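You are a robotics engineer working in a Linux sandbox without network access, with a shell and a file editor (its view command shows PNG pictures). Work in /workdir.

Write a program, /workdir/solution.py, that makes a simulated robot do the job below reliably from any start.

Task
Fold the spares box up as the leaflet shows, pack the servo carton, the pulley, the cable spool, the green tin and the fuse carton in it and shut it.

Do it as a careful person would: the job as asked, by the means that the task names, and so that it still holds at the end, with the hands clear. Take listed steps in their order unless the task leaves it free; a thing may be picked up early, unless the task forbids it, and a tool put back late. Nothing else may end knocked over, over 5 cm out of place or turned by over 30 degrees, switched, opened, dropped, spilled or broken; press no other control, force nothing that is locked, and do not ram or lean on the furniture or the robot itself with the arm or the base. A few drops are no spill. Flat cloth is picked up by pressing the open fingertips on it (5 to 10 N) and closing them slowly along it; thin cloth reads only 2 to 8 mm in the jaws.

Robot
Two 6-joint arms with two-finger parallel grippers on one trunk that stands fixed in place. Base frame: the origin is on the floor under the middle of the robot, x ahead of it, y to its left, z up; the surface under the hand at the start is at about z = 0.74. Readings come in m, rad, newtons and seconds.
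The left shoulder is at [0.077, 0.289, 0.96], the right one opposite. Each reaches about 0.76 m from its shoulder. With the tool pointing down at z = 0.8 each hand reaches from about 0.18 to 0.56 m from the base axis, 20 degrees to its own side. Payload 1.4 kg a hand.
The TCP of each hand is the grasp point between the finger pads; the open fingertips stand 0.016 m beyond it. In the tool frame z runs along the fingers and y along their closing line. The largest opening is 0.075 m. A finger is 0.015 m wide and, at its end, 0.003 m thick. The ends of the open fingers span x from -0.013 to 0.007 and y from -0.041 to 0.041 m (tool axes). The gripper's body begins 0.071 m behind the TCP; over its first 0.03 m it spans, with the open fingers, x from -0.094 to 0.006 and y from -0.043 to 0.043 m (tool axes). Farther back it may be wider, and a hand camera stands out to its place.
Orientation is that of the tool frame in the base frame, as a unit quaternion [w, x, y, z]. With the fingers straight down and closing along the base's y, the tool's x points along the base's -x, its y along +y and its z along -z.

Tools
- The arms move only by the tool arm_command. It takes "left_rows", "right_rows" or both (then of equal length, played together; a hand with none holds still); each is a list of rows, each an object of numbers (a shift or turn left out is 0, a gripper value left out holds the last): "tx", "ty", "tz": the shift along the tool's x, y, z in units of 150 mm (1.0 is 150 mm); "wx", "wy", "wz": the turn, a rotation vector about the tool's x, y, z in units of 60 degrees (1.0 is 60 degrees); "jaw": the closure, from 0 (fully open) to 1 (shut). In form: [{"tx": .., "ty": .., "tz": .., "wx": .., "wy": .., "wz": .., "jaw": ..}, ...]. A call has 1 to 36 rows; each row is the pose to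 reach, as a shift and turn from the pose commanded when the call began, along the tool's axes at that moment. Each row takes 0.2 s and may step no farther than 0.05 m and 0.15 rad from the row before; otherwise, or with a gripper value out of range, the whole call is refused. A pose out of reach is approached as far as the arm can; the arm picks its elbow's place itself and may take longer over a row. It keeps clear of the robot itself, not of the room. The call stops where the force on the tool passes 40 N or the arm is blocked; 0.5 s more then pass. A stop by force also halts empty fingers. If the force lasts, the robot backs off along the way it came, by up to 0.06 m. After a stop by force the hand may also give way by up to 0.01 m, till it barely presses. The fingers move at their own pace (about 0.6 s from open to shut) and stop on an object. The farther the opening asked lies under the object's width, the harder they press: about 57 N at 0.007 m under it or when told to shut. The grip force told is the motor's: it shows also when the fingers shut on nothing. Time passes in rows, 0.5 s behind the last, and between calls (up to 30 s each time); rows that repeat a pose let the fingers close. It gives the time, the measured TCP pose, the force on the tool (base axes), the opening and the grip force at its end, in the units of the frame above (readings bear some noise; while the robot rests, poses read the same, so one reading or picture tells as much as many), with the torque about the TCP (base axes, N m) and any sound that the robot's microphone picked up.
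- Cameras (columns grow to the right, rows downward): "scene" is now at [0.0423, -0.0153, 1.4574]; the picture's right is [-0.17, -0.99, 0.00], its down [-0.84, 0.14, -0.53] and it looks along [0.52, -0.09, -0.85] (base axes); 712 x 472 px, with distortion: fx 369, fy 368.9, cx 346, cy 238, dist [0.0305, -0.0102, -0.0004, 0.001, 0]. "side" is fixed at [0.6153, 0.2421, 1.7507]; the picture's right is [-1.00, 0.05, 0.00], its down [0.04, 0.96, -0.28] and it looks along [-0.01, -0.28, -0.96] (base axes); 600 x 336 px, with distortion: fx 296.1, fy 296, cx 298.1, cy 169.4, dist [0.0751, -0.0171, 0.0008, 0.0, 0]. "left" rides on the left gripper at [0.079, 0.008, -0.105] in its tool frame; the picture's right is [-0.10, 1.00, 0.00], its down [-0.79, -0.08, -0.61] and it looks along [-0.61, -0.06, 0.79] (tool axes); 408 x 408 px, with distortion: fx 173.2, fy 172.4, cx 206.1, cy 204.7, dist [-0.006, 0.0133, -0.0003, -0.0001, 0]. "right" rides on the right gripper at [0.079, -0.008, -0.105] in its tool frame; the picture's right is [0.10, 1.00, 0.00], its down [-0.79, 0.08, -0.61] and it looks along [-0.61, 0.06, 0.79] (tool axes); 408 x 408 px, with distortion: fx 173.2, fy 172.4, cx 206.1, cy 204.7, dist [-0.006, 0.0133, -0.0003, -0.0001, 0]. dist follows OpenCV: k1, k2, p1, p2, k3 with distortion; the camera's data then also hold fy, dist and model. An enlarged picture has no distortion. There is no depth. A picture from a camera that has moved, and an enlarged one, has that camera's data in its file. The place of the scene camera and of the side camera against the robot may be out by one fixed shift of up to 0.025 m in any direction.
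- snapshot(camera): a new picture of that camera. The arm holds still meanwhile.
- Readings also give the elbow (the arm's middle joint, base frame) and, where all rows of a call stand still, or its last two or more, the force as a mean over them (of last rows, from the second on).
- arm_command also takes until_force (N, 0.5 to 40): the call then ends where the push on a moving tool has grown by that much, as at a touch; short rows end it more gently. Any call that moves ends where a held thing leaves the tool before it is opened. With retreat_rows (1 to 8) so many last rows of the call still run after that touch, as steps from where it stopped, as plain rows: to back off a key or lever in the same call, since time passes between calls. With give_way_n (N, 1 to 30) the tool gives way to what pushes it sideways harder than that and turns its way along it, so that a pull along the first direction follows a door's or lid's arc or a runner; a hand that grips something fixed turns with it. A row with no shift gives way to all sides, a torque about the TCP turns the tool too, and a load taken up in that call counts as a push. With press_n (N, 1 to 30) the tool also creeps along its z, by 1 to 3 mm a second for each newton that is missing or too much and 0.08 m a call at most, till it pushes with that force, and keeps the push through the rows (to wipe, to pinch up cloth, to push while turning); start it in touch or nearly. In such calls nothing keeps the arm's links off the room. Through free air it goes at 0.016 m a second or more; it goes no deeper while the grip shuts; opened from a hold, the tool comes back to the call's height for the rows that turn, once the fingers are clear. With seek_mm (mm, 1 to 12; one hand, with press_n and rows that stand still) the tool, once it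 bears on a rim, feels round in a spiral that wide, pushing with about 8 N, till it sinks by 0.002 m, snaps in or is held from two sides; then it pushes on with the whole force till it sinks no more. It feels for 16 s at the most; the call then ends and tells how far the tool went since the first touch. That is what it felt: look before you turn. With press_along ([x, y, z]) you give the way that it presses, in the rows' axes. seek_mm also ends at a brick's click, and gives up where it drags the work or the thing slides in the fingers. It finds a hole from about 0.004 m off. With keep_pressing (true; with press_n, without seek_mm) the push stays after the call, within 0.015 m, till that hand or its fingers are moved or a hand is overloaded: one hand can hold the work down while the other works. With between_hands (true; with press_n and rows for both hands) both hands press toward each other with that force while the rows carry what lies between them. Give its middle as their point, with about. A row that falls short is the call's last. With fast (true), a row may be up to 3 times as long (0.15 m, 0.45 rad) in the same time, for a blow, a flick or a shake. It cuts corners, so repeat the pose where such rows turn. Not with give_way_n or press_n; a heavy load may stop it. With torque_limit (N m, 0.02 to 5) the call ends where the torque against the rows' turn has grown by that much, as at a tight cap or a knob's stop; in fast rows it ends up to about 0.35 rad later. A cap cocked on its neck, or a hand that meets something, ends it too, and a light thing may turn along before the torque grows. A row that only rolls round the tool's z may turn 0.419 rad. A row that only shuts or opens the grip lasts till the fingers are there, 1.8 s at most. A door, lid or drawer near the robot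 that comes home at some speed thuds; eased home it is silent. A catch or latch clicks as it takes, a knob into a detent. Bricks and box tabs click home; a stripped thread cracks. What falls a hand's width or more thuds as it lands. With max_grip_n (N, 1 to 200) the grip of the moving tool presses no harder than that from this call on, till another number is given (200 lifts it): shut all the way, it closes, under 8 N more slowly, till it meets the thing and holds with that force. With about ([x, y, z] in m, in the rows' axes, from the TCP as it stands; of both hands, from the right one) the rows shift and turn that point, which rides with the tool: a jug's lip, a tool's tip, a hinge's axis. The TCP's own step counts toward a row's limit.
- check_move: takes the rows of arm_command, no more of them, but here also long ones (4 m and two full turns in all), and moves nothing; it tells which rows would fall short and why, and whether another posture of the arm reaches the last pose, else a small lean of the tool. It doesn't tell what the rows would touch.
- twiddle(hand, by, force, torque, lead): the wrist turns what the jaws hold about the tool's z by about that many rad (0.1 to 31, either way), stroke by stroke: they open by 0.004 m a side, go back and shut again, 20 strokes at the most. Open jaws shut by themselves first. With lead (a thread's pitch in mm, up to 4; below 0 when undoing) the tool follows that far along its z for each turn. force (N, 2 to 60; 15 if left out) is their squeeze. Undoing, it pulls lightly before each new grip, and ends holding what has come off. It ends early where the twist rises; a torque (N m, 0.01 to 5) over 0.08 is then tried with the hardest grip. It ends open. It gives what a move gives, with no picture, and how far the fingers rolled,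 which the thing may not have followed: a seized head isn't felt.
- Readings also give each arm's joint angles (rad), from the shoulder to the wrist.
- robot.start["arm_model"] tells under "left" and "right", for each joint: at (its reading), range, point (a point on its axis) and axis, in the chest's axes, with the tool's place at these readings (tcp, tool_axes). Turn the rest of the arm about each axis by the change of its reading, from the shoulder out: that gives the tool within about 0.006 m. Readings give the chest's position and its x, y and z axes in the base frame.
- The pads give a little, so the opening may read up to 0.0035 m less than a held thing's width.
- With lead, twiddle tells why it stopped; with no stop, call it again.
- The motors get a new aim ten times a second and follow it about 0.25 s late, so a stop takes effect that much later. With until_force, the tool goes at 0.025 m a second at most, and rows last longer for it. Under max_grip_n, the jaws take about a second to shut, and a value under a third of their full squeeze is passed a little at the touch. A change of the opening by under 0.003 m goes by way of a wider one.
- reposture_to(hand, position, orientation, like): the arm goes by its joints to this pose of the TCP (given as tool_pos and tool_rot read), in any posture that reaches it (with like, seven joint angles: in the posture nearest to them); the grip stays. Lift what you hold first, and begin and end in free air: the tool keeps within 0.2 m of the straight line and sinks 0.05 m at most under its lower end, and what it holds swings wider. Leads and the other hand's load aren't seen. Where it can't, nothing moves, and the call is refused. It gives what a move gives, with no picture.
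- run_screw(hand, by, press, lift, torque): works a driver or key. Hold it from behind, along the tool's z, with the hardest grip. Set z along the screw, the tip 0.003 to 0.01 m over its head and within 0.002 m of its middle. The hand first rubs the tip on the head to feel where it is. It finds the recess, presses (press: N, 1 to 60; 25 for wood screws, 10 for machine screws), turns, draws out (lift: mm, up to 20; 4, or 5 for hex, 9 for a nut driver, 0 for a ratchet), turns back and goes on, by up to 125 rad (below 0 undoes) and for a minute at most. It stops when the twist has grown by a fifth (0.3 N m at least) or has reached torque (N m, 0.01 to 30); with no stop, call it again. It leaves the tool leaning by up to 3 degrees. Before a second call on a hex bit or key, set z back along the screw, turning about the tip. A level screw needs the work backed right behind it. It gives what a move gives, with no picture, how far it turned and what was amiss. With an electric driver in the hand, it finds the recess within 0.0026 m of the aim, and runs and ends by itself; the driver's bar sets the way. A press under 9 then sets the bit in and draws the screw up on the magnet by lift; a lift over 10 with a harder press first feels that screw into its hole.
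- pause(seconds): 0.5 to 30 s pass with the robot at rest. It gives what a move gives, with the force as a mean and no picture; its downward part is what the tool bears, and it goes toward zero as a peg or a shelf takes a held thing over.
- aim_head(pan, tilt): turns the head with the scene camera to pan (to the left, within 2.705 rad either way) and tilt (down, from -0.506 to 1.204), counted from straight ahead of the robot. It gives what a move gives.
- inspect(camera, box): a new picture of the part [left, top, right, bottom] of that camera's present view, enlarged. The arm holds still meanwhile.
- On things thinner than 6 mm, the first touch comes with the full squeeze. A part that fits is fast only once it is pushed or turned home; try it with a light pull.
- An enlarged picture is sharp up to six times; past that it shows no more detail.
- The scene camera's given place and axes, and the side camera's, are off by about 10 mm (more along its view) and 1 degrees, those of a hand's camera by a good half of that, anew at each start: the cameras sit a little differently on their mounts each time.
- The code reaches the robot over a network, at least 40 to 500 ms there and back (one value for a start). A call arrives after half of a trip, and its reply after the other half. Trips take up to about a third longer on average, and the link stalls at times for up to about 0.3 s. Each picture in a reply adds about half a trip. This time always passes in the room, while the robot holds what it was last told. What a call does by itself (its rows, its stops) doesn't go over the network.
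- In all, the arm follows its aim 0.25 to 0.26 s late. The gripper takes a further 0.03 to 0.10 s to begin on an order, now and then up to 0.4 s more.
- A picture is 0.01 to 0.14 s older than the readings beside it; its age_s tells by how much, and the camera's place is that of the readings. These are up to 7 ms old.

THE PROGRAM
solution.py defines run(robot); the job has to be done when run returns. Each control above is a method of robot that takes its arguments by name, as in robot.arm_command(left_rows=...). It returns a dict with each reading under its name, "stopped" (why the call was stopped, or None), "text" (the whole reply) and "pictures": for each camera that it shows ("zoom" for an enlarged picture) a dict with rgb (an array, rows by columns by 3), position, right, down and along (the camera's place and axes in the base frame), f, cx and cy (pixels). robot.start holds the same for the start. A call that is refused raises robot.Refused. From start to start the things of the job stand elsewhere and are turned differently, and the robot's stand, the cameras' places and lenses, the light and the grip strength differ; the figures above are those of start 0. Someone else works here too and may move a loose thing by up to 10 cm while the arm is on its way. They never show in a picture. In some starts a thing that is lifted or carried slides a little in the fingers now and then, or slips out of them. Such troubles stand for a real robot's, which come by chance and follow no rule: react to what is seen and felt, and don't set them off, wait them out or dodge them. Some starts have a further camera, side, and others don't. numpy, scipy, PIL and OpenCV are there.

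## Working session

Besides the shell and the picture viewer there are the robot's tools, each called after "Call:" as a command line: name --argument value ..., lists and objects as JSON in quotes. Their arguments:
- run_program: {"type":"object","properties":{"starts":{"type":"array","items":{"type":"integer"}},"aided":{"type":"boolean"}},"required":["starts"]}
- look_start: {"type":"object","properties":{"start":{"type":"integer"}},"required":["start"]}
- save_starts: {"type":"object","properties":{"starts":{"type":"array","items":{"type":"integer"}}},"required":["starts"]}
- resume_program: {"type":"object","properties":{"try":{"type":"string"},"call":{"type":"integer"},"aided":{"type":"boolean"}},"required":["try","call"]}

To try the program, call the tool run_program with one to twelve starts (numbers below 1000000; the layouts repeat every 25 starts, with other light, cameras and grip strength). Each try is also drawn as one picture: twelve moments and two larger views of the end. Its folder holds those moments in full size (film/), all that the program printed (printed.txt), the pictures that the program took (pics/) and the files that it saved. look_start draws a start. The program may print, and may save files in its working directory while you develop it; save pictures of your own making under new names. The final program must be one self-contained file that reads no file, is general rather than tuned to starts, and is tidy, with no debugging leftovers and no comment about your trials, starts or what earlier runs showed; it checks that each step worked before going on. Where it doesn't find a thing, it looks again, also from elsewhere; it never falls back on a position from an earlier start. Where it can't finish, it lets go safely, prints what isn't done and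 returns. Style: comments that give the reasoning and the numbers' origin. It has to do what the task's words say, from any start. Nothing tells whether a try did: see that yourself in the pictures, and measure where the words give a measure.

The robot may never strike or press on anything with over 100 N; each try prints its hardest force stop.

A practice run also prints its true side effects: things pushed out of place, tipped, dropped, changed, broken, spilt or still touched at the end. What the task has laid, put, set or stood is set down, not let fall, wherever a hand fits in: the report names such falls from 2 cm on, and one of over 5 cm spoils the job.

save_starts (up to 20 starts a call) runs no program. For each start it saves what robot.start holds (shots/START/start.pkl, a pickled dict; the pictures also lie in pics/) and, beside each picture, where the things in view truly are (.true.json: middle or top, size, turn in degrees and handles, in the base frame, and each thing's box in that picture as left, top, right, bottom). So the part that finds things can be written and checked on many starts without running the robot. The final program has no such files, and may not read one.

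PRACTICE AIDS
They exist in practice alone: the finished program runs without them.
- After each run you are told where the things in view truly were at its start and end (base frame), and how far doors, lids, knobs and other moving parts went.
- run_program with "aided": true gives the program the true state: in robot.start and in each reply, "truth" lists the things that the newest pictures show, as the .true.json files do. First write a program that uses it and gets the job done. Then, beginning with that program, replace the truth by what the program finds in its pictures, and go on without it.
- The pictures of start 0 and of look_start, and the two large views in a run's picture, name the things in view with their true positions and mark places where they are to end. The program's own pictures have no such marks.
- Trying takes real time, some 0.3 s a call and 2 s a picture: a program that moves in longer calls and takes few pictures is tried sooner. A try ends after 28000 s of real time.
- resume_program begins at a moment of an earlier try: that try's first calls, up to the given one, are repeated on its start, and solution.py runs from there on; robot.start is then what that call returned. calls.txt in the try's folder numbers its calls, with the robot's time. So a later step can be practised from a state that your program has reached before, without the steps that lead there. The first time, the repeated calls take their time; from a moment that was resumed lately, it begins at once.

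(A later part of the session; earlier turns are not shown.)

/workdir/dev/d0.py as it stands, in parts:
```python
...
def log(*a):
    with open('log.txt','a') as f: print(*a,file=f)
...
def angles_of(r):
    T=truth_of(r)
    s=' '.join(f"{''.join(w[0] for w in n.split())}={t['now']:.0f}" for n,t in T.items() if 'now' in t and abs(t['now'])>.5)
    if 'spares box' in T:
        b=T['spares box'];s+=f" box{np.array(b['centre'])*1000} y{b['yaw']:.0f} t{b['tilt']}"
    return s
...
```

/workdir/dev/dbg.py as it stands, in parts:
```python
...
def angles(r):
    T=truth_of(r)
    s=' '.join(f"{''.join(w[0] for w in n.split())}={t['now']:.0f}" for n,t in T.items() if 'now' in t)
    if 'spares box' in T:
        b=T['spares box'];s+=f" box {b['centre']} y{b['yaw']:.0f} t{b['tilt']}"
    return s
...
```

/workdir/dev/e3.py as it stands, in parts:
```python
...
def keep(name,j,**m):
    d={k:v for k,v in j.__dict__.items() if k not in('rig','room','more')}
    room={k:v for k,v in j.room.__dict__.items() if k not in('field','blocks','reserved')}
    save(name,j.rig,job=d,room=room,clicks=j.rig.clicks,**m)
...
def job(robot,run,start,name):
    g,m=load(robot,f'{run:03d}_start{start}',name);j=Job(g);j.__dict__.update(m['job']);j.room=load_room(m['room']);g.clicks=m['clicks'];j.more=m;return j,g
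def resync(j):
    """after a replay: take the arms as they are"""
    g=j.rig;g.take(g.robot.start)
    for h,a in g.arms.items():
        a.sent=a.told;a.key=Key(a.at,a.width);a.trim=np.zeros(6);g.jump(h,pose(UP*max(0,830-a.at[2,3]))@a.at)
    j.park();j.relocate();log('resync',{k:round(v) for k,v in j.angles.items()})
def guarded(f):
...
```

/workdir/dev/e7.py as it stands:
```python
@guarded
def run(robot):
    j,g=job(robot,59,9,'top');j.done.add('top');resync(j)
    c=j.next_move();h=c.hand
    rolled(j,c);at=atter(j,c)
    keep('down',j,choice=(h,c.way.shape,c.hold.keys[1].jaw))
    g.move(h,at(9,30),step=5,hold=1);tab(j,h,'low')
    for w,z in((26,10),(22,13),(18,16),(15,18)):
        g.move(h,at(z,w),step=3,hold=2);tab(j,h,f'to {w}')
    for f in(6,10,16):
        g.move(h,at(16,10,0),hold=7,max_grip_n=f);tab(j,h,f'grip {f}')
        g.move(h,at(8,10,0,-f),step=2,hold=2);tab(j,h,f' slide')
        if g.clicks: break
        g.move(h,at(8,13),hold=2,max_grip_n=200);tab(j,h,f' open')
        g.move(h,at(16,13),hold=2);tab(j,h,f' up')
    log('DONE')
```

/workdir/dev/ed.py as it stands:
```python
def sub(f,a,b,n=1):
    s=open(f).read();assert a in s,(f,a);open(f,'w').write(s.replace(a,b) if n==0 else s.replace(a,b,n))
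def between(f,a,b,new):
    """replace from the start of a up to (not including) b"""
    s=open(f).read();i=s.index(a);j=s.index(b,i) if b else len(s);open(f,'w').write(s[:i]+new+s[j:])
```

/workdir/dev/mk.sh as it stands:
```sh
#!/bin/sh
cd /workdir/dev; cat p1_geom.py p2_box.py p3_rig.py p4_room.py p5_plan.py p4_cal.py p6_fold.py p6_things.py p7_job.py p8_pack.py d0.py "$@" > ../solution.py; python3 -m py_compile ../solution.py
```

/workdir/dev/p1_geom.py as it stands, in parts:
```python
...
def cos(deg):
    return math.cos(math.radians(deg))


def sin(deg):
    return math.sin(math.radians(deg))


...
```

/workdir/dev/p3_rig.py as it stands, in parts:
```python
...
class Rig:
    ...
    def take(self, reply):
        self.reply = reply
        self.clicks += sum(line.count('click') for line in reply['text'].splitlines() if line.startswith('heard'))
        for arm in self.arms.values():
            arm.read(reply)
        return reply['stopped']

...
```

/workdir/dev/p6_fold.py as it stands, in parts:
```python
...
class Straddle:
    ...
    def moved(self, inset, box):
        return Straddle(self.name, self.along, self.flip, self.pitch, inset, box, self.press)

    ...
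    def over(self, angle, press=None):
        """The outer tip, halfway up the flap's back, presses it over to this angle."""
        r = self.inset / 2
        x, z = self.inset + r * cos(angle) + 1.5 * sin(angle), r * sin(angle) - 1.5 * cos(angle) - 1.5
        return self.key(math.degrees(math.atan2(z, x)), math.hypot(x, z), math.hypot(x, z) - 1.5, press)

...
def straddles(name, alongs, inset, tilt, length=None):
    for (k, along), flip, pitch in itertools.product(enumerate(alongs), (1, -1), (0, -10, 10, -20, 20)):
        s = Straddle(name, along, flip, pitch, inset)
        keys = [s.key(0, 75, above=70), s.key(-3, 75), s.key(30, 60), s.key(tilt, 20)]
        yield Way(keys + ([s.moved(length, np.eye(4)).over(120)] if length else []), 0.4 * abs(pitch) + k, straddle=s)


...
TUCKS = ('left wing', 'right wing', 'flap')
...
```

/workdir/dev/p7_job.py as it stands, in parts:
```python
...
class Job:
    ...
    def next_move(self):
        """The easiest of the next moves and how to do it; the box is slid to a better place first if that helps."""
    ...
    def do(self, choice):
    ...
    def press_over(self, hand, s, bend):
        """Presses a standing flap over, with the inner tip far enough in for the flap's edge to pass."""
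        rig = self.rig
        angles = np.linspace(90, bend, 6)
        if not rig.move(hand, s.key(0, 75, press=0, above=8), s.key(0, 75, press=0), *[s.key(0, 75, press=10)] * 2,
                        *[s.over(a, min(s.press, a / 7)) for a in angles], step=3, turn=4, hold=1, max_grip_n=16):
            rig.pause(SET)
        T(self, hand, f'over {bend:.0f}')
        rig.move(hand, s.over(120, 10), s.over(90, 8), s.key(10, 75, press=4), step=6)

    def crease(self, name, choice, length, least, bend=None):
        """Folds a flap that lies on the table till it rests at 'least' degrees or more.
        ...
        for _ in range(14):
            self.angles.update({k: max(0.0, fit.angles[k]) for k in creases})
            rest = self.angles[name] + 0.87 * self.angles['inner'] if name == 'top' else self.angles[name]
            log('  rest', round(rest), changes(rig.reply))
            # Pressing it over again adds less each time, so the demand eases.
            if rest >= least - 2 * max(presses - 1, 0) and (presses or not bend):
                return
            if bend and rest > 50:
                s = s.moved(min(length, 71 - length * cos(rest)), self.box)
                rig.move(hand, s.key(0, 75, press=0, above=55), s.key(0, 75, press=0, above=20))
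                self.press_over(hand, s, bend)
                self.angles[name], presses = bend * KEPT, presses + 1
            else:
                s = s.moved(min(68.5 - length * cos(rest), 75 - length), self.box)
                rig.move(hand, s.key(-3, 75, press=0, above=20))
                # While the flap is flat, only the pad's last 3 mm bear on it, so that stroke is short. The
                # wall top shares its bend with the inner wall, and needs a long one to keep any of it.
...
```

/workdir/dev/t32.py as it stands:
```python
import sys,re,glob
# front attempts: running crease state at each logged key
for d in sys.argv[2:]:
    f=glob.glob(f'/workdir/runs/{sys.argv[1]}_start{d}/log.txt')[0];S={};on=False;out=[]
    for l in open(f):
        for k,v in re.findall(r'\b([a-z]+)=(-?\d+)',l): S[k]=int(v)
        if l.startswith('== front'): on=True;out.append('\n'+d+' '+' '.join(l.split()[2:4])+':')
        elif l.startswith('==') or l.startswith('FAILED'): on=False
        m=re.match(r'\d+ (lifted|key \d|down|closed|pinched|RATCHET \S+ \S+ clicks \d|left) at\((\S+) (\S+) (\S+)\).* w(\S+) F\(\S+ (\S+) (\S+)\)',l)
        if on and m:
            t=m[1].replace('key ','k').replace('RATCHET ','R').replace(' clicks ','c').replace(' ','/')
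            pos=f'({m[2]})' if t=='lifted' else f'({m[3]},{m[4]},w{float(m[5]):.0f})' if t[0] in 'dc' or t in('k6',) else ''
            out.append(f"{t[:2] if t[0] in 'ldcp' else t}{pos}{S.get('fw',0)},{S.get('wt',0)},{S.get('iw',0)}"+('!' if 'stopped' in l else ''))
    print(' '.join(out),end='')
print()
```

```bash
cd /workdir/runs; for s in 16 17 9 15 12 0 6 11 21 3; do f=059_start$s/log.txt; n=$(grep -n "saved top" $f | head -1 | cut -d: -f1); echo "$s: $(sed -n ${n}p $f) stops=$(head -$n $f | grep -c -i -E 'stopped|FAILED|force|reach|blocked|left the tool') $(grep -m1 '== front' $f)"; done; head -30 059_start12/calls.txt | cut -c1-160; cd ../dev; python3 t32.py 059 12 0 15 6 | cut -c1-150
```

```text
16: saved top after call 224 stops=3 == front right 16 cost 1.1 (1.9, 0) t 681
17: saved top after call 291 stops=7 == front left 19 cost 0.0 (5.2, 0) t 929
9: saved top after call 221 stops=1 == front right 18 cost 0.0 (5.5, 0) t 729
15: saved top after call 247 stops=2 == front right 19 cost 0.0 (5.5, 0) t 766
12: saved top after call 237 stops=1 == front left 16 cost 1.1 (2.2, 0) t 786
0: saved top after call 220 stops=0 == front right 20 cost 0.0 (4.6, 0) t 758
6: saved top after call 259 stops=6 == front left 17 cost 1.9 (2.2, 0) t 838
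11: saved top after call 240 stops=4 == front left 19 cost 1.9 (2.2, 0) t 756
21: saved top after call 242 stops=4 == front right 14 cost 0.0 (8.2, 0) t 838
3: saved top after call 225 stops=2 == front right 17 cost 0.0 (5.5, 0) t 771
1 1.3 s aim_head
2 1.4 s snapshot
3 4.4 s arm_command
4 4.5 s snapshot
5 17.7 s arm_command
6 17.8 s snapshot
7 18.7 s inspect
8 18.9 s snapshot
9 22.9 s arm_command
10 23.0 s snapshot
11 23.9 s inspect
12 26.2 s arm_command
13 26.4 s snapshot
14 27.3 s inspect
15 29.9 s arm_command
16 30.0 s snapshot
17 36.5 s arm_command
18 36.7 s snapshot
19 39.6 s arm_command
20 39.7 s snapshot
21 42.2 s arm_command
22 42.3 s snapshot
23 43.2 s snapshot
24 48.9 s arm_command
25 58.4 s arm_command
26 58.5 s snapshot
27 59.5 s inspect
28 59.6 s snapshot
29 63.0 s arm_command
30 63.1 s snapshot

12 left 16: li(-30)42,26,1 k154,32,1 k275,36,4 k393,39,4 k493,54,10 k593,59,12 k6(-73,50,w56)93,61,12 k793,65,12 do(-61,51,w32)93,68,12 cl(-62,63,w9)8
0 right 20: li(-1)37,28,1 k144,38,4 k267,44,4 k385,46,4 k494,54,9 k594,61,13 k6(-68,45,w57)91,73,13 k786,91,13 do(-61,39,w35)86,87,21 cl(-70,39,w12)89
15 right 19: li(2)36,26,2 k145,37,6 k267,41,6 k388,41,6 k494,52,12 k594,60,15 k6(-71,46,w57)94,66,15 k791,85,17 do(-59,38,w34)91,85,20 cl(-70,35,w14)8
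15 right 16: k152,48,63 k271,48,66 k374,51,73 k474,46,78 do(-61,29,w37)84,4,122 cl(-62,29,w31)89,0,130 do(-61,3,w32)89,46,104 cl(-71,5,w14)89,58,118! 
15 left 21: k147,29,73 k247,29,73 k347,29,73 k439,29,73 do(-90,5,w32)50,25,65 cl(-79,19,w10)79,8,21 pi79,8,21 R8/0c088,0,14 R14/0c090,-4,15 R24/0c088,
15 left 14: li(-57)33,24,50 k133,24,50 k238,24,50 k342,24,50 k442,24,50 do(-87,6,w32)50,24,50 cl(-78,19,w11)76,11,22 pi76,11,22 R8/0c084,4,15 R14/0c08
6 left 17: li(-62)40,30,1 k150,36,1 k270,43,4 k387,48,4 k493,58,11 k593,61,14 k6(-71,48,w56)93,65,17 k793,88,17 do(-61,36,w33)93,86,28 cl(-71,37,w13)8
6 left 14: k156,50,62 k274,50,64 k374,53,68 k474,50,72 do(-61,35,w37)85,-6,126 cl(-62,40,w33)88,-6,128 do(-71,6,w32)88,52,110 cl(-73,8,w10)91,58,120! 
6 left 15: k143,23,73 k245,23,73 k352,23,73 k448,23,73 do(-87,5,w34)51,23,70 cl(-79,22,w12)78,6,26! pi82,4,20 R8/0c088,-6,17 R14/0c086,0,16 R24/0c089,
6 left 10:
```

```bash
cd /workdir/dev; python3 - <<'E'
from ed import *
sub('d0.py',"log('resync',{k:round(v) for k,v in j.angles.items()})","log('resync',{k:round(v) for k,v in j.angles.items()},angles_of(g.reply))")
sub('e7.py',"job(robot,59,9,'top')","job(robot,59,0,'top')")
E
./mk.sh e3.py e6.py e7.py
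```

```text
Traceback (most recent call last):
  File "<stdin>", line 2, in <module>
  File "/workdir/dev/ed.py", line 2, in sub
    s=open(f).read();assert a in s,(f,a);open(f,'w').write(s.replace(a,b) if n==0 else s.replace(a,b,n))
                            ^^^^^^
AssertionError: ('d0.py', "log('resync',{k:round(v) for k,v in j.angles.items()})")
```

Call:
resume_program --try "059_start0" --call 220 --aided true

```text
start 0: the program ran to its end; ended at 773 s after 10 calls; force stops 1, the hardest at 40 N; side effects: none; picture: runs/061_start0/film.png
truly, at the start (base frame, m): spares box middle [0.393, -0.165, 0.741], turned -156.0 degrees; servo carton middle [0.75, -0.021, 0.757], turned 177.0 degrees; spares box inside top [0.394, -0.167, 0.743], turned -156.0 degrees; pulley middle [0.65, -0.01, 0.756], turned 177.0 degrees; cable spool middle [0.758, 0.079, 0.756], turned 177.0 degrees; green tin middle [0.658, 0.11, 0.756], turned 177.0 degrees; fuse carton middle [0.754, 0.172, 0.755], turned 177.0 degrees; spares box front wall middle [0.353, -0.074, 0.741], turned to -0.0 degrees (shut 90.0, open 0.0); spares box wall top middle [0.342, -0.05, 0.741], turned to -0.0 degrees (shut 90.0, open 0.0); spares box right front ear middle [0.229, -0.126, 0.741], turned to -0.0 degrees (shut 90.0, open 0.0); spares box inner wall middle [0.332, -0.027, 0.741], turned to 0.0 degrees (shut 90.0, open 0.0); spares box right side middle [0.27, -0.219, 0.741], turned to 0.0 degrees (shut 90.0, open 0.0); spares box back wall middle [0.433, -0.256, 0.741], turned to -0.0 degrees (shut 90.0, open 0.0); spares box right back ear middle [0.31, -0.309, 0.741], turned to 0.0 degrees (shut 90.0, open 0.0); spares box left front ear middle [0.474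, -0.018, 0.741], turned to -0.0 degrees (shut 90.0, open 0.0); spares box left side middle [0.516, -0.111, 0.741], turned to 0.0 degrees (shut 90.0, open 0.0)
truly, at the end (base frame, m): spares box middle [0.523, -0.141, 0.742], turned 49.0 degrees; servo carton middle [0.759, -0.01, 0.757], turned 176.0 degrees; spares box inside top [0.522, -0.14, 0.743], turned 49.0 degrees; pulley middle [0.66, 0.001, 0.756], turned 176.0 degrees; cable spool middle [0.767, 0.089, 0.756], turned 176.0 degrees; green tin middle [0.667, 0.121, 0.756], turned 176.0 degrees; fuse carton middle [0.764, 0.183, 0.755], turned 176.0 degrees; spares box left back ear middle [0.362, -0.177, 0.749], turned to 0.9 degrees (shut 90.0, open 0.0); spares box left side middle [0.437, -0.242, 0.748], turned to 17.4 degrees (shut 90.0, open 0.0); spares box back wall middle [0.448, -0.076, 0.742], turned to -0.0 degrees (shut 90.0, open 0.0); spares box left lid wing middle [0.293, -0.108, 0.742], turned to 0.1 degrees (shut 90.0, open 0.0); spares box lid middle [0.376, -0.015, 0.742], turned to -0.0 degrees (shut 90.0, open 0.0); spares box left front ear middle [0.514, -0.308, 0.748], turned to 0.2 degrees (shut 90.0, open 0.0); spares box right back ear middle [0.523, 0.011, 0.764], turned to -0.1 degrees (shut 90.0, open 0.0); spares box front wall middle [0.599, -0.205, 0.742], turned to 0.0 degrees (shut 90.0, open 0.0); spares box right side middle [0.598, -0.053, 0.764], turned to 79.6 degrees (shut 90.0, open 0.0)
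truly, parts that move: spares box front wall turns from 90 (shut) to 0 (open) degrees: -0 at the start, -0 to 0.2 on the way, 0 at the end; spares box wall top turns from 90 (shut) to 0 (open) degrees: -0 at the start, -0 to -0 on the way, -0 at the end; spares box right front ear turns from 90 (shut) to 0 (open) degrees: -0 at the start, -0 to -0 on the way, 0 at the end; spares box inner wall turns from 90 (shut) to 0 (open) degrees: 0 at the start, 0 to 0 on the way, -0 at the end; spares box right side turns from 90 (shut) to 0 (open) degrees: 0 at the start, 0 to 133.5 on the way, 79.6 at the end; spares box back wall turns from 90 (shut) to 0 (open) degrees: -0 at the start, -0 to 0.5 on the way, -0 at the end; spares box right back ear turns from 90 (shut) to 0 (open) degrees: 0 at the start, -0.1 to 0.1 on the way, -0.1 at the end; spares box left front ear turns from 90 (shut) to 0 (open) degrees: -0 at the start, -0 to 0.2 on the way, 0.2 at the end
```

```bash
cd /workdir/runs; ls | tail -1; cat $(ls | tail -1)/log.txt | cut -c1-200
```

```text
061_start0
   fit right 230 0.28 dz-0.6 rs73(2) ls60(4) rfe81(3) f79(4)
   fit right 550 0.7 dz-0.8 rs82(1) ls26(2) lfe73(3) t14(9) i-13(8) f-5(3)
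   box [ 542.9 -131.2] 45.4
   fit right 575 0.73 dz-0.4 rs81(1) ls13(1) lfe81(1) t-3(1)
   box [ 543.4 -131.2] 45.5
resync {'right side': 81, 'left side': 13, 'left front ear': 81, 'right front ear': 83, 'right back ear': 85, 'left back ear': 90, 'top': 14, 'inner': 0, 'front': 0}
place (440 -100 -180) (18 24 -inf 14 22) evals 31 cost 23722
CRASH Traceback (most recent call last):
  File "solution.py", line 2775, in run
    try: f(robot)
  File "solution.py", line 2825, in run
    c=j.next_move();h=c.hand
  File "solution.py", line 2140, in next_move
    self.slide(path)
  File "solution.py", line 2091, in slide
    raise Failed('no hand can slide the box on')
<run_path>.Failed: no hand can slide the box on
```

```bash
cd /workdir/runs; paste <(cut -c1-40 059_start0/calls.txt) <(cut -c1-40 061_start0/calls.txt) | awk '{d=$2-$6; if ((d-p)>0.25||(d-p)<-0.25) print $0, d; p=d}' | head -30; ls 061_start0 061_start0/pics | head -30; sed -n 1,75p 059_start0/log.txt | cut -c1-150 | grep -v fit
```

```text
33 79.6 s snapshot	33 78.2 s snapshot 1.4
45 111.1 s snapshot	45 109.2 s snapshot 1.9
55 141.7 s arm_command	55 143.5 s arm_command -1.8
58 147.3 s arm_command	58 148.8 s arm_command -1.5
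67 165.3 s arm_command	67 167.6 s arm_command -2.3
69 170.2 s arm_command	69 171.9 s arm_command -1.7
106 322.6 s arm_command	106 322.9 s arm_command -0.3
111 332.5 s arm_command	111 332.1 s arm_command 0.4
115 346.0 s arm_command	115 345.3 s arm_command 0.7
119 354.0 s arm_command	119 353.7 s arm_command 0.3
120 356.1 s arm_command	120 356.1 s arm_command 0
123 366.9 s arm_command	123 366.6 s arm_command 0.3
201 694.9 s arm_command	201 689.6 s arm_command 5.3
208 719.5 s arm_command	208 710.7 s arm_command 8.8
209 723.3 s arm_command	209 713.4 s arm_command 9.9
215 745.1 s arm_command	215 731.1 s arm_command 14
221 762.6 s arm_command	221 747.5 s reposture_to 15.1
222 768.5 s arm_command	222 748.5 s reposture_to 20
223 768.9 s snapshot	223 750.8 s arm_command 18.1
224 772.2 s arm_command	224 751.1 s snapshot 21.1
225 774.5 s arm_command	225 756.4 s arm_command 18.1
226 775.1 s snapshot	226 756.7 s snapshot 18.4
227 777.7 s arm_command	227 764.3 s arm_command 13.4
228 779.0 s arm_command	228 769.4 s arm_command 9.6
229 785.2 s arm_command	229 769.8 s snapshot 15.4
230 792.0 s pause	230 773.1 s snapshot 18.9
231 795.1 s arm_command	 795.1
232 795.5 s snapshot	 795.5
233 799.0 s arm_command	 799
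234 800.2 s arm_command	 800.2
061_start0:
calls.txt
film
film.png
log.txt
pics
printed.txt
solution.py

061_start0/pics:
263_right.json
263_right.png
267_scene.json
267_scene.png
269_right.json
269_right.png
272_right.json
272_right.png
273_right.json
273_right.png
blank 901 1.0
blank 1018 0.99
blank 662 1.0
blank 684 0.95
blank 896 0.99
blank 265 0.56
blank 995 0.92
blank 937 0.94
blank 788 0.95
blank 866 0.99
blank 686 0.99
blank 1203 0.99
blank 877 1.0
blank 40 0.09
blank 922 0.99
cal [ 393.3 -169.1 -156.6] 0.67 [-0.1 -0.1 -0.5 -1.  -2.  -1.2  7.6 -0.8 -4.9 -0.1 -0.1  0.7] [ 0.2  0.4 -0.8  0.2  1.4 -1.5 -0.6 -1.9  4.  -0.7  0.2 
saved cal after call 45
== right side right 16 cost 4.0 None t 107
   box [ 393.4 -167.1] -156.5
  rest 0 box (393 -165 741 -156 0)
50 stroke 67 at(120 2 14) lag(-0 -2 1) w59.9 F(4 -0 20) rs=29 
   box [ 392.7 -168. ] -156.9
  rest 6 rs=9
56 stroke 62 at(116 2 18) lag(-1 -2 3) w52.0 F(3 -0 17) rs=54 
   box [ 397.7 -165.4] -157.2
  rest 21 rs=24 box (397 -162 741 -157 0)
62 stroke 57 at(114 3 16) lag(-4 -3 3) w46.8 F(3 -0 19) rs=72 
   box [ 400.9 -163.1] -157.6
  rest 33 rs=34 box (400 -160 741 -157 0)
68 stroke 48 at(105 3 14) lag(-2 -3 4) w38.1 F(2 -3 20) rs=97 box (397 -161 741 -157 0) 
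70 held at(99 3 10) lag(-7 -3 3) w21.9 F(1 0 20) rs=118 
   box [ 400.2 -161.8] -157.9
  rest 67 rs=69 box (399 -159 741 -157 0)
76 over 145 at(87 4 10) lag(-6 -4 1) w28.9 F(-1 0 20) rs=130 
   box [ 399.8 -161. ] -157.6
  rest 75 rs=77
82 over 145 at(86 2 10) lag(-5 -2 1) w29.3 F(0 -0 20) rs=133 
   box [ 399.7 -163. ] -157.7
  rest 78 rs=79
saved right_side after call 85
place (440 -220 40) (20 19 11 15 17 17) evals 104 cost 608
   box [ 398.5 -159.7] -157.9
90 holds at(110 1 23) lag(2 -1 -1) w2.5 F(-0 -0 1) rs=90 
92 slid 17/17 at(-121 36 22) lag(-1 1 -0) w2.5 F(-2 1 -1) box (439 -215 743 41 0) 
   box [ 439.5 -219.6] 40.4
== left side right 20 cost 0.0 None t 289
   box [ 439.5 -219.4] 40.7
  rest 0 box (439 -215 741 41 0)
100 stroke 67 at(-119 -0 12) lag(-0 0 2) w61.9 F(-6 1 20) ls=30 
   box [ 438.1 -219.7] 40.5
  rest 9 ls=10
106 stroke 62 at(-113 -0 16) lag(-1 0 4) w54.2 F(-4 -1 19) ls=56 rs=79 
   box [ 441.4 -215.4] 40.9
  rest 24 ls=25 box (442 -212 741 41 0)
112 stroke 56 at(-111 -0 15) lag(3 0 3) w48.1 F(-6 2 11) ls=74 
114 held at(-111 -1 14) lag(17 1 -2) w36.3 F(-4 1 20) ls=71 box (449 -204 741 42 0) 
   box [ 451.1 -204.2] 42.0
  rest 36 ls=38 box (451 -200 741 42 0)
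120 stroke 43 at(-103 -2 10) lag(3 2 5) w31.2 F(0 -1 17) ls=104 box (450 -203 741 42 0) 
122 held at(-100 -2 9) lag(8 2 3) w22.9 F(-2 0 19) ls=117 
   box [ 450.1 -203.7] 41.8
```

```bash
cd /workdir/dev; grep -n "saved cal" ../runs/059_start{12,9,16,15}/log.txt; sed -n 1,399p p5_plan.py
```

```text
../runs/059_start12/log.txt:17:saved cal after call 45
../runs/059_start9/log.txt:17:saved cal after call 46
../runs/059_start16/log.txt:17:saved cal after call 45
../runs/059_start15/log.txt:17:saved cal after call 45

# ---------------------------------------------------------------- room to move
# The hand as balls (x, y, z, radius) in the tool's frame, measured on pictures of it. A finger is a
# wedge, 68 mm long and 98 mm wide at its root; y counts from its pad.

FINGER_BALLS = np.array([[-10, 6, -38, 14], [-5, 14, -70, 14], [-32, 12, -62, 17], [-58, 14, -72, 16], [-84, 14, -76, 16]], float)
BODY_BALLS = np.array([[-16, 24, -92, 24], [-16, -24, -92, 24], [-76, 24, -92, 24], [-76, -24, -92, 24], [-46, 0, -132, 32],
                       [-46, 0, -182, 36], [15, 0, -135, 9], [50, 0, -135, 9], [85, 0, -132, 20]], float)
HAND_BALLS = np.concatenate([FINGER_BALLS, FINGER_BALLS * [1, -1, 1, 1], BODY_BALLS])
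OPENS = np.repeat([0.5, -0.5, 0.0], [5, 5, 9])
RADII = np.r_[HAND_BALLS[:, 3], 36, 36, [46] * 5]
# The shut fingers' two outer faces over their first 40 mm.
NOSE = np.array([[5 - part * (10 + 0.85 * d), s * (3 + 0.3 * d), -d] for d in np.arange(0, 41, 2.0)
                 for part in (0, 0.33, 0.67, 1) for s in (1, -1)])
# Room (mm) that is all a move could wish for, and the least that it may have.
AMPLE, TIGHT = 25.0, 6.0


def hand_balls(T, jaw):
    return apply_each(T, HAND_BALLS[:, :3] + np.asarray(jaw)[..., None, None] * OPENS[:, None] * EY)


def arm_balls(hand, q, jaw):
    """The middles of the balls of hand, wrist motor and forearm; RADII go with them."""
    T, p, a = chain(hand, q)
    motor = p[..., 4:5, :] + SIDE[hand] * a[..., 4:5, :] * [[45], [78]]
    forearm = p[..., 3:4, :] + (p[..., 2:3, :] - p[..., 3:4, :]) * np.linspace(0, 1, 5)[:, None]
    return np.concatenate([hand_balls(T, jaw), motor, forearm], -2)


def between(a, b):
    """The least gap between each arm in a and any arm in b (arrays of arm_balls)."""
    b = b.reshape(-1, len(RADII), 3)
    gaps = cdist(a.reshape(-1, 3), b.reshape(-1, 3)) - np.tile(RADII, len(b))
    return (gaps.min(1).reshape(a.shape[:-1]) - RADII).min(-1)


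class Sweep:
    """The space that a hand takes up at these tool poses."""

    def __init__(self, poses, jaw):
        self.middles = cKDTree(hand_balls(np.array(poses), jaw).reshape(-1, 3))

    def distance(self, points):
        return self.middles.query(points, distance_upper_bound=60)[0] - 32


def other(hand):
    return 'right' if hand == 'left' else 'left'


def parked(hand):
    """Beside the work, out of the scene camera's view of it and of the other hand's way."""
    return pose([250, 280, 960] if hand == 'left' else [230, -480, 970], axes(-UP, [-1, 0, 0]))


PARKED = {hand: arm_balls(hand, joints_for(hand, parked(hand)), 75) for hand in SIDE}


def box_points(angles, without=(), also=()):
    """A search tree of points on the panels that stand off the table, at these angles and any further sets."""
    found = [np.zeros((1, 3)) - 1000]
    for poses, (k, name) in itertools.product(map(panel_poses, (angles, *also)), enumerate(PANELS)):
        if name not in without:
            rim = RIM[RIM_OWNER == k][::5]
            points = apply(poses[name], np.concatenate([rim.mean(0) + (rim - rim.mean(0)) * s for s in (1, 0.7, 0.35)]))
            found.append(points[points[:, 2] > 8])
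    return cKDTree(np.concatenate(found))


class Way:
    """One way to do a move: its keys in the box frame, a cost for being unusual, and the caller's details."""

    def __init__(self, keys, cost=0.0, hands=tuple(SIDE), **details):
        self.keys, self.cost, self.hands = keys, cost, hands
        self.__dict__.update(details)


class Ways:
    """The ways to do one move that keep the hand clear of the box's own walls, cheapest first."""

    def __init__(self, ways, walls, shared=None):
        """If the other hand lets go of its hold early, 'shared' tells for how many keys it stays."""
        self.shared = shared
        ways = sorted(ways, key=lambda way: way.cost)
        T = np.array([[key.T for key in way.keys] for way in ways]).reshape(len(ways), -1 if ways else 1, 4, 4)
        jaw = np.array([[key.jaw for key in way.keys] for way in ways], float).reshape(T.shape[:2])
        balls = hand_balls(T, jaw)
        clear = (np.minimum(walls.query(balls, distance_upper_bound=60)[0], balls[..., 2]) + 8 - HAND_BALLS[:, 3]).min((1, 2))
        keep = np.nonzero(clear >= TIGHT)[0]
        self.ways, self.T, self.jaw = [ways[i] for i in keep], T[keep], jaw[keep]
        self.load = np.array([[key.load for key in way.keys] for way in self.ways])
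        self.cost = np.array([way.cost for way in self.ways])
        self.clear = {hand: np.minimum(clear[keep], [AMPLE * (hand in way.hands) for way in self.ways]) for hand in SIDE}

    def margins(self, model, room, boxes):
        """The least room of each way at each box pose, or without a room only what the joints leave.

        0.01 rad of joint range counts as 1.5 mm. A hand may bear down only where there is table.
        """
        margin = np.tile(self.clear[model.hand], (len(boxes), 1))
        # Most ways are out of reach at most places, so each key is tried only where the ones before it passed.
        for k in range(self.T.shape[1]):
            b, w = np.nonzero(margin >= TIGHT)
            margin[b, w] = np.minimum(margin[b, w], 150 * model.slack(model.joints_for(boxes[b] @ self.T[w, k - 1])))
        b, w = np.nonzero(margin >= TIGHT)
        if len(b):
            T = boxes[b, None] @ self.T[w]
            q = model.joints_for(T)
            sent = self.sent(model, q, boxes[b], w)
            # The controller takes an arm for blocked if it stays about 0.12 m or 0.4 rad from its aim.
            aim = model.foot(model.x) @ chain(model.hand, sent + model.x[:6])[0]
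            turn = np.arccos(np.clip(((aim * T)[..., :3, :3].sum((-1, -2)) - 1) / 2, -1, 1))
            strain = np.maximum(np.linalg.norm((aim - T)[..., :3, 3], axis=-1), 310 * turn)
            left = [150 * slack(sent) + TIGHT, 1.5 * (112 - strain) + TIGHT]
            if room is not None:
                balls = arm_balls(model.hand, q, self.jaw[w])
                left += [room.margin(balls), between(balls, PARKED[other(model.hand)]) - 12,
                         (from_body(arm_balls(model.hand, sent, self.jaw[w])) - RADII).min(-1) + TIGHT,
                         np.where(self.load[w, :, 2] < -7, on_map(room.support, T[..., :3, 3]) + 15, AMPLE)]
            margin[b, w] = np.minimum(margin[b, w], np.min(left, axis=(0, 2)))
        return margin

    def sent(self, model, q, boxes, which):
        """The postures that are sent for these ways. They lie well beyond the true ones, and the controller checks them."""
        turn = np.swapaxes(boxes[..., :3, :3], -1, -2)
        return q - model.x[:6] + Arm.spring(model.hand, q, self.load[which, :, :3] @ turn, self.load[which, :, 3:] @ turn)

    def scores(self, model, room, boxes):
        """The best score at each box pose: a way's least room less its cost.

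        The ways are taken in batches, cheapest first, and only where they could still do better.
        """
        best = np.full(len(boxes), -np.inf)
        for first in range(0, len(self.ways), 24):
            some = self.only(np.argsort(self.cost, kind='stable')[first:first + 24])
            open_ = np.nonzero(best < min((some.clear[model.hand] - some.cost).max(), 21) - 1)[0]
            for part in np.array_split(open_, 1 + len(open_) * some.jaw.size // 20000):
                margins = some.margins(model, room, boxes[part])
                best[part] = np.maximum(best[part], np.where(margins >= TIGHT, margins - some.cost, -np.inf).max(1))
        return best

    def only(self, which):
        some = copy.copy(self)
        some.ways, some.clear = [self.ways[i] for i in which], {hand: clear[which] for hand, clear in self.clear.items()}
        some.T, some.jaw, some.load, some.cost = self.T[which], self.jaw[which], self.load[which], self.cost[which]
        return some

    def balls(self, model, box, which):
        """The arm's balls as they truly are, and as the controller takes them to be."""
        q = model.joints_for(box @ self.T[which])
        return [arm_balls(model.hand, joints, self.jaw[which]) for joints in (q, self.sent(model, q, box, which))]


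class Choice:
    def __init__(self, score, hand, way, hold=None):
        self.score, self.hand, self.way, self.hold = score, hand, way, hold


def choose(rig, room, box, ways, holds=None):
    """The best hand and way at this box pose, with a hold for the other hand if the move needs one.

    The score is the least room less the costs. Returns None if nothing leaves TIGHT.
    """
    best = None
    for hand, arm in rig.arms.items():
        margin = ways.margins(arm.model, room, box[None])[0]
        order = [i for i in np.argsort(ways.cost - margin, kind='stable') if margin[i] >= TIGHT]
        if holds is not None and order:
            model = rig[other(hand)].model
            held = holds.margins(model, room, box[None])[0]
            free = np.nonzero(held >= TIGHT)[0]
            free = free[np.argsort((holds.cost - held)[free], kind='stable')[:150]]
            if not len(free):
                continue
            holding = holds.balls(model, box, free)
        for i in order[:12]:
            score, hold = margin[i] - ways.cost[i], None
            if best and score <= best.score:
                break
            if holds is not None:
                # The controller itself keeps the arms about 8 mm further apart than the balls do.
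                true, sent = (balls[:ways.shared] for balls in ways.balls(arm.model, box, i))
                apart = np.minimum(between(holding[0], true).min(-1) - 4, between(holding[1][:, -1], sent) - 8)
                both = np.minimum(np.minimum(held[free], margin[i]), apart)
                scores = np.where(both >= TIGHT, both - ways.cost[i] - holds.cost[free], -np.inf)
                score, hold = scores.max(), holds.ways[free[scores.argmax()]]
            if score > (best.score if best else -np.inf):
                best = Choice(score, hand, ways.ways[i], hold)
    return best


def route(rig, room, hand, goal, jaw, walls=None, load=None):
    """Tool poses that take a hand to a goal through free air, straight in its joints or by one detour.

    walls(points) gives the distance to the box; load holds points under a thing in the fingers, in the
    tool's frame. A thing is carried low, so that it has not far to fall if it slips.
    """
    arm, partner = rig[hand], rig[other(hand)]
    a, b = arm.model.joints_for(arm.key.T), arm.model.joints_for(goal)
    standing = arm_balls(partner.hand, partner.model.joints_for(partner.at), partner.width)

    def margin(q):
        balls, tips = arm_balls(hand, q, jaw), apply_each(chain(hand, q)[0], np.zeros((1, 3)) if load is None else load)
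        room_left = np.minimum(np.minimum(room.margin(balls), between(balls, standing) - 8), 150 * arm.model.slack(q) + 10)
        tip_room = np.minimum(tips[..., 2] - TABLE_Z, room.distance(tips))
        if walls is not None:
            room_left = np.minimum(room_left, (walls(balls) + 8 - RADII).min(-1))
            tip_room = np.minimum(tip_room, walls(tips))
        return np.minimum(room_left, tip_room.min(-1) - jaw / 4 - 5 if load is None else 2 * tip_room.min(-1))

    # Near its ends a route need have no more room than the ends themselves.
    s = np.linspace(0, 1, 13)[1:, None]
    ends = margin(np.array([a, b]))
    wanted = np.minimum(AMPLE, np.minimum(ends[0] - 2 + 3 * np.arange(24), ends[1] - 2 + 3 * np.arange(24)[::-1]))
    rng, best = np.random.default_rng(0), None
    for count, width in ((1, 0.0), (60, 0.12), (150, 0.3), (400, 0.55)):
        part = rng.uniform(0.1, 0.9, (count, 1)) if width else np.array([[0.5]])
        via = a + part * (b - a) + rng.normal(size=(count, 6)) * width * [1, 1, 1, 1, 1, 2]
        q = np.concatenate([a + s * (via - a)[:, None], via[:, None] + s * (b - via)[:, None]], 1)
        lack = np.maximum(wanted - margin(q), 0).max(1)
        length = np.linalg.norm(via - a, axis=1) + np.linalg.norm(b - via, axis=1)
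        i = np.argmin(lack + length)
        if best is None or lack[i] < best[0]:
            best = lack[i], q[i]
        if best[0] < 1:
            break
    if best[0] > AMPLE - TIGHT:
        raise Failed(f'the {hand} hand has no clear way to {np.round(goal[:3, 3])}')
    steps = int(np.clip(np.abs(np.diff(best[1], axis=0)).max(1).sum() / 0.26, 1, 12))
    return list(arm.model.foot(arm.model.x) @ chain(hand, best[1][np.linspace(-1, 23, 2 * steps + 1)[1:].round().astype(int)])[0])


def travel(rig, room, hand, key, walls=None, load=None):
    arm = rig[hand]
    arm.trim = np.zeros(6)
    jaw = arm.key.jaw if key.jaw is None else key.jaw
    for attempt in range(2):
        if attempt and load is not None:
            break
        if attempt:
            rig.jump(hand, arm.at)
        if not rig.move(hand, *[Key(T, jaw) for T in route(rig, room, hand, key.T, max(jaw, arm.width), walls, load)],
                        step=40.0, turn=7.5, hold=1):
            if arm.adrift:
                rig.jump(hand, key.T)
            return
    raise Failed(f'the {hand} hand met something on its way')


# ---------------------------------------------------------------- where to put the box
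# No one place on the table suits all folds, so the box is slid about between them. These are the places
# (x, y, yaw) that are considered; every second one along each axis is tried for working at.

PLACES = np.stack(np.meshgrid(np.arange(200.0, 561, 20), np.arange(-340.0, 261, 20), np.arange(-180.0, 180, 10), indexing='ij'), -1)
# Points of the box that have to stay over the table, and by how much.
FEET, FOOTING = np.array([[0.0, 0, 0], [-90, 110, 0], [90, 110, 0], [0, 240, 0]]), np.array([40.0, -15, -15, 0])


def outline(*shapes):
    """Points on the rims of all panels, for each of these sets of angles."""
    found = []
    for angles in shapes:
        poses = panel_poses(angles)
        found += [apply(poses[name], np.concatenate([mid_plane(PANELS[name][3]), RIM[RIM_OWNER == k][::45]])) for k, name in enumerate(PANELS)]
    found = np.concatenate(found)
    return found[np.unique(np.round(found / 12), axis=0, return_index=True)[1]]


def box_margin(room, boxes, points):
    """The room that the box itself has; it may come closer to things than a hand, as a touch is harmless."""
    footing = (on_map(room.support, apply_each(boxes, FEET)) - FOOTING).min(-1)
    points = apply_each(boxes, points)
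    gaps = np.min([space.distance(points).min(-1) for space in (room, *room.reserved)], axis=0)
    return np.minimum(np.minimum(gaps + 8, footing), AMPLE)


class Step:
    """A move as it is planned: its ways, the holds that go with it, and the box's shapes on the way."""

    def __init__(self, ways, holds, *shapes):
        self.ways, self.holds, self.points = ways, holds, outline(*shapes)

    def shuffled(self, failures):
        """Upsets the order of the ways after a failure, so that the same one isn't tried over and over."""
        rng = np.random.default_rng(failures)
        for ways in filter(None, (self.ways, self.holds)):
            ways.cost = ways.cost + rng.uniform(0, 3 * failures, len(ways.cost))
        return self

    def choose(self, rig, room, box):
        margin = box_margin(room, box, self.points)
        choice = choose(rig, room, box, self.ways, self.holds) if margin > 0 else None
        if choice:
            choice.score -= (AMPLE - margin) / 3
        return choice

    def hopes(self, rig, room, boxes):
        """What the score can be at best at each box pose, from the joints' ranges alone."""
        margin, hopes = box_margin(room, boxes, self.points), np.full(len(boxes), -np.inf)
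        fits = margin > 0
        for hand in SIDE if fits.any() else ():
            scores = self.ways.scores(rig[hand].model, None, boxes[fits])
            if self.holds:
                scores = np.minimum(scores, self.holds.scores(rig[other(hand)].model, None, boxes[fits]))
            hopes[fits] = np.maximum(hopes[fits], scores)
        return hopes - (AMPLE - margin) / 3


class Slides:
    """The shortest slides from a box pose to all PLACES. Ten degrees count as 30 mm, and tight spots many times over."""

    def __init__(self, rig, room, box, angles, grips):
        self.start, self.places = np.array([*box[:2, 3], yaw_of(box)]), PLACES.reshape(-1, 3)
        margin = box_margin(room, on_table(*self.places.T), outline(angles))
        free = margin > -10
        reach = np.max([grips.scores(arm.model, room, on_table(*self.places[free].T)) for arm in rig.arms.values()], axis=0)
        margin[free] = np.clip(reach + 4, -30, margin[free])
        off = self.places - self.start
        first = np.argmin(np.linalg.norm(np.c_[off[:, :2], 3 * wrap(off[:, 2])], axis=1) - margin / 2)
        weight = np.where(margin >= min(3, margin[first]), 1 + np.exp((18 - margin) / 4), np.inf)
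        index, edges = np.arange(len(margin)).reshape(PLACES.shape[:3]), []
        padded = np.pad(index, ((1, 1), (1, 1), (0, 0)), mode='edge')
        for i, j, k in itertools.product((-1, 0, 1), repeat=3):
            a, b = index.ravel(), np.roll(padded, (i, j, k), (0, 1, 2))[1:-1, 1:-1].ravel()
            a, b = a[a != b], b[a != b]
            step = self.places[a] - self.places[b]
            edges.append(np.c_[a, b, np.linalg.norm(np.c_[step[:, :2], 3 * wrap(step[:, 2])], axis=1) * (weight[a] + weight[b]) / 2])
        edges = np.concatenate(edges)
        a, b, cost = np.unique(edges[np.isfinite(edges[:, 2])], axis=0).T
        graph = coo_matrix((cost, (a.astype(int), b.astype(int))), shape=(len(margin),) * 2)
        self.cost, self.before = dijkstra(graph.tocsr(), indices=first, return_predecessors=True)

    def stops(self):
        index = np.arange(len(self.cost)).reshape(PLACES.shape[:3])[::2, ::2, ::2].ravel()
        return index[np.isfinite(self.cost[index])]

    def poses(self, index):
        return on_table(*self.places[index].T)

    def path(self, index):
        """The box poses on the way to a place, with the grid's corners rounded off."""
        chain_ = [index]
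        while self.before[chain_[-1]] >= 0:
            chain_.append(self.before[chain_[-1]])
        path = np.vstack([self.start, self.places[chain_[::-1]]])
        path[:, 2] = np.degrees(np.unwrap(np.radians(path[:, 2])))
        for _ in range(2):
            path[1:-1] = (path[:-2] + 2 * path[1:-1] + path[2:]) / 4
        return on_table(*path.T)


class Shifts(Slides):
    """Straight slides without a turn, which is all that fingertips pressed on the flat blank can do."""

    def __init__(self, rig, room, box, angles, grips):
        self.start = np.array([*box[:2, 3], yaw_of(box)])
        self.places = self.start + [(x, y, 0) for x in range(-160, 161, 20) for y in range(-160, 161, 20)]
        points, self.cost = outline(angles), np.linalg.norm(self.places - self.start, axis=1)
        for i in range(len(self.cost)):
            margin = box_margin(room, self.path(i), points)
            reach = max(grips.margins(arm.model, room, self.path(i)).min(0).max() for arm in rig.arms.values())
            if margin.min() < min(3, margin[0] - 2) or reach < TIGHT:
                self.cost[i] = np.inf

    def stops(self):
        return np.nonzero(np.isfinite(self.cost))[0]

    def path(self, index):
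        return on_table(*np.linspace(self.start, self.places[index], 5).T)


def worth(score):
    """What a step's score adds to a place: nothing if it can't be done, and no more beyond an easy 20."""
    return np.where(np.isfinite(score), np.clip(score + 4, 1, 24), 0)


def best_place(rig, room, slides, steps, later, toll):
    """The path to the place that suits these steps best, and the later ones if it can, and their scores there.

    toll is what each mm of sliding takes off a place's worth.
    """
    stops, weights = slides.stops(), np.r_[[1.0] * len(steps), [0.3] * len(later)]
    scores = np.array([step.hopes(rig, room, slides.poses(stops)) for step in steps + later])
    toll, exact = toll * 300 * np.log1p(slides.cost[stops] / 300), np.zeros(scores.shape, bool)
    # The best-looking place is worked out exactly, step by step, till it stays the best.
    while len(stops):
        first = worth(scores[:len(steps)]).max(0)
        value = np.where(first > 0, 2 * first + weights @ worth(scores) - toll, -np.inf)
        i = value.argmax()
        if np.isinf(value[i]):
            break
        todo = np.nonzero(~exact[:, i] & np.isfinite(scores[:, i]))[0]
        if not len(todo):
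            log('place', ints(slides.places[stops[i]]), ints(scores[:, i]), 'evals', exact.sum(), 'cost', round(slides.cost[stops[i]]))
            return slides.path(stops[i]), scores[:len(steps), i]
        choice = (steps + later)[todo[0]].choose(rig, room, slides.poses(stops[i]))
        scores[todo[0], i], exact[todo[0], i] = choice.score if choice else -np.inf, True
    return None, np.array([-np.inf])
```

```bash
cd /workdir/dev; python3 - <<'E'
from ed import *
sub('p6_fold.py','''        """The outer tip, halfway up the flap's back, presses it over to this angle."""''','''        """The outer tip presses the flap over to this angle, half the inset away from its crease."""''')
sub('p6_fold.py',"s.moved(length, np.eye(4)).over(120)","s.moved(min(1.45 * length, 52), np.eye(4)).over(120)")
sub('p6_fold.py',"math.hypot(x, z) - 1.5, press)","math.hypot(x, z) - 1.5, press, shove=3 * sin(angle))")
sub('p7_job.py',"s.moved(min(length, 71 - length * cos(rest)), self.box)","s.moved(min(1.45 * length, 71 - length * cos(rest)), self.box)")
sub('p7_job.py',"hold=1, max_grip_n=16):","hold=1, max_grip_n=20):")
E
cat > e8.py <<'E'
@guarded
def run(robot):
    j,g=job(robot,59,12,'cal');g.take(robot.start)
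    j.pending=lambda: [[n for n in TUCKS if n not in j.done]]
    for k in range(2):
        c=j.next_move();j.do(c);j.done.add(j.move);keep(f'k{k}',j)
    log('DONE')
E
./mk.sh e3.py e8.py
```

```text
(no output)
```

Call:
resume_program --try "059_start12" --call 45 --aided true

```text
start 12: the program ran to its end; ended at 112 s after 4 calls; force stops 1, the hardest at 40 N; side effects: spares box is still touched; picture: runs/062_start12/film.png
truly, at the start (base frame, m): spares box middle [0.428, -0.21, 0.741], turned -105.0 degrees; servo carton middle [0.54, 0.164, 0.757], turned -146.0 degrees; spares box inside top [0.429, -0.211, 0.743], turned -105.0 degrees; pulley middle [0.455, 0.113, 0.756], turned -146.0 degrees; cable spool middle [0.486, 0.248, 0.756], turned -146.0 degrees; green tin middle [0.387, 0.212, 0.756], turned -146.0 degrees; fuse carton middle [0.426, 0.32, 0.755], turned -146.0 degrees; spares tray middle [0.447, 0.216, 0.746], turned -146.0 degrees; spares box wall top middle [0.307, -0.178, 0.741], turned to -0.0 degrees (shut 90.0, open 0.0); spares box inner wall middle [0.282, -0.172, 0.741], turned to 0.0 degrees (shut 90.0, open 0.0); spares box left front ear middle [0.364, -0.055, 0.741], turned to -0.0 degrees (shut 90.0, open 0.0); spares box front wall middle [0.332, -0.185, 0.741], turned to -0.0 degrees (shut 90.0, open 0.0); spares box left side middle [0.462, -0.081, 0.741], turned to 0.0 degrees (shut 90.0, open 0.0); spares box right front ear middle [0.295, -0.314, 0.741], turned to -0.0 degrees (shut 90.0, open 0.0); spares box left back ear middle [0.558, -0.106, 0.741], turned to 0.0 degrees (shut 90.0, open 0.0); spares box back wall middle [0.524, -0.236, 0.741], turned to -0.0 degrees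 (shut 90.0, open 0.0)
truly, at the end (base frame, m): spares box middle [0.399, -0.222, 0.741], turned -104.0 degrees; servo carton middle [0.54, 0.164, 0.757], turned -146.0 degrees; spares box inside top [0.401, -0.222, 0.743], turned -104.0 degrees; pulley middle [0.455, 0.113, 0.756], turned -146.0 degrees; cable spool middle [0.486, 0.248, 0.756], turned -146.0 degrees; green tin middle [0.387, 0.212, 0.756], turned -146.0 degrees; fuse carton middle [0.426, 0.32, 0.755], turned -146.0 degrees; spares box front wall middle [0.303, -0.198, 0.742], turned to 0.3 degrees (shut 90.0, open 0.0); spares box back wall middle [0.496, -0.245, 0.742], turned to 0.1 degrees (shut 90.0, open 0.0); spares box wall top middle [0.278, -0.191, 0.742], turned to 0.0 degrees (shut 90.0, open 0.0); spares box left side middle [0.431, -0.091, 0.742], turned to 0.4 degrees (shut 90.0, open 0.0); spares box right side middle [0.367, -0.352, 0.742], turned to 0.3 degrees (shut 90.0, open 0.0); spares box inner wall middle [0.253, -0.185, 0.742], turned to 0.0 degrees (shut 90.0, open 0.0); spares box left front ear middle [0.333, -0.067, 0.742], turned to 0.0 degrees (shut 90.0, open 0.0); spares box left back ear middle [0.527, -0.115, 0.742], turned to 0.3 degrees (shut 90.0, open 0.0); spares box right front ear middle [0.268, -0.327, 0.742], turned to 0.0 degrees (shut 90.0, open 0.0)
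truly, parts that move: spares box wall top turns from 90 (shut) to 0 (open) degrees: -0 at the start, -0 to -0 on the way, 0 at the end; spares box inner wall turns from 90 (shut) to 0 (open) degrees: 0 at the start, 0 to 0 on the way, 0 at the end; spares box left front ear turns from 90 (shut) to 0 (open) degrees: -0 at the start, -0 to -0 on the way, 0 at the end; spares box front wall turns from 90 (shut) to 0 (open) degrees: -0 at the start, -0 to 0.3 on the way, 0.3 at the end; spares box left side turns from 90 (shut) to 0 (open) degrees: 0 at the start, 0 to 0.4 on the way, 0.4 at the end; spares box right front ear turns from 90 (shut) to 0 (open) degrees: -0 at the start, -0 to -0 on the way, 0 at the end; spares box left back ear turns from 90 (shut) to 0 (open) degrees: 0 at the start, 0 to 0.3 on the way, 0.3 at the end; spares box back wall turns from 90 (shut) to 0 (open) degrees: -0 at the start, -0 to 0.1 on the way, 0.1 at the end
```

```bash
cd /workdir/runs; ls | tail -1; cat $(ls | tail -1)/log.txt | cut -c1-200 | grep -v -E '^   (fit|box)'
```

```text
062_start12
place (285 -280 -106) (17 19 -inf) evals 12 cost 152
48 holds at(-4 0 4) lag(4 -0 0) w74.8 F(0 1 14) box (428 -210 741 -105 0) 
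CRASH Traceback (most recent call last):
  File "solution.py", line 2775, in run
    try: f(robot)
  File "solution.py", line 2788, in run
    c=j.next_move();j.do(c);j.done.add(j.move);keep(f'k{k}',j)
  File "solution.py", line 2140, in next_move
    self.slide(path)
  File "solution.py", line 2098, in slide
    raise Failed('the box would not slide')
<run_path>.Failed: the box would not slide
```

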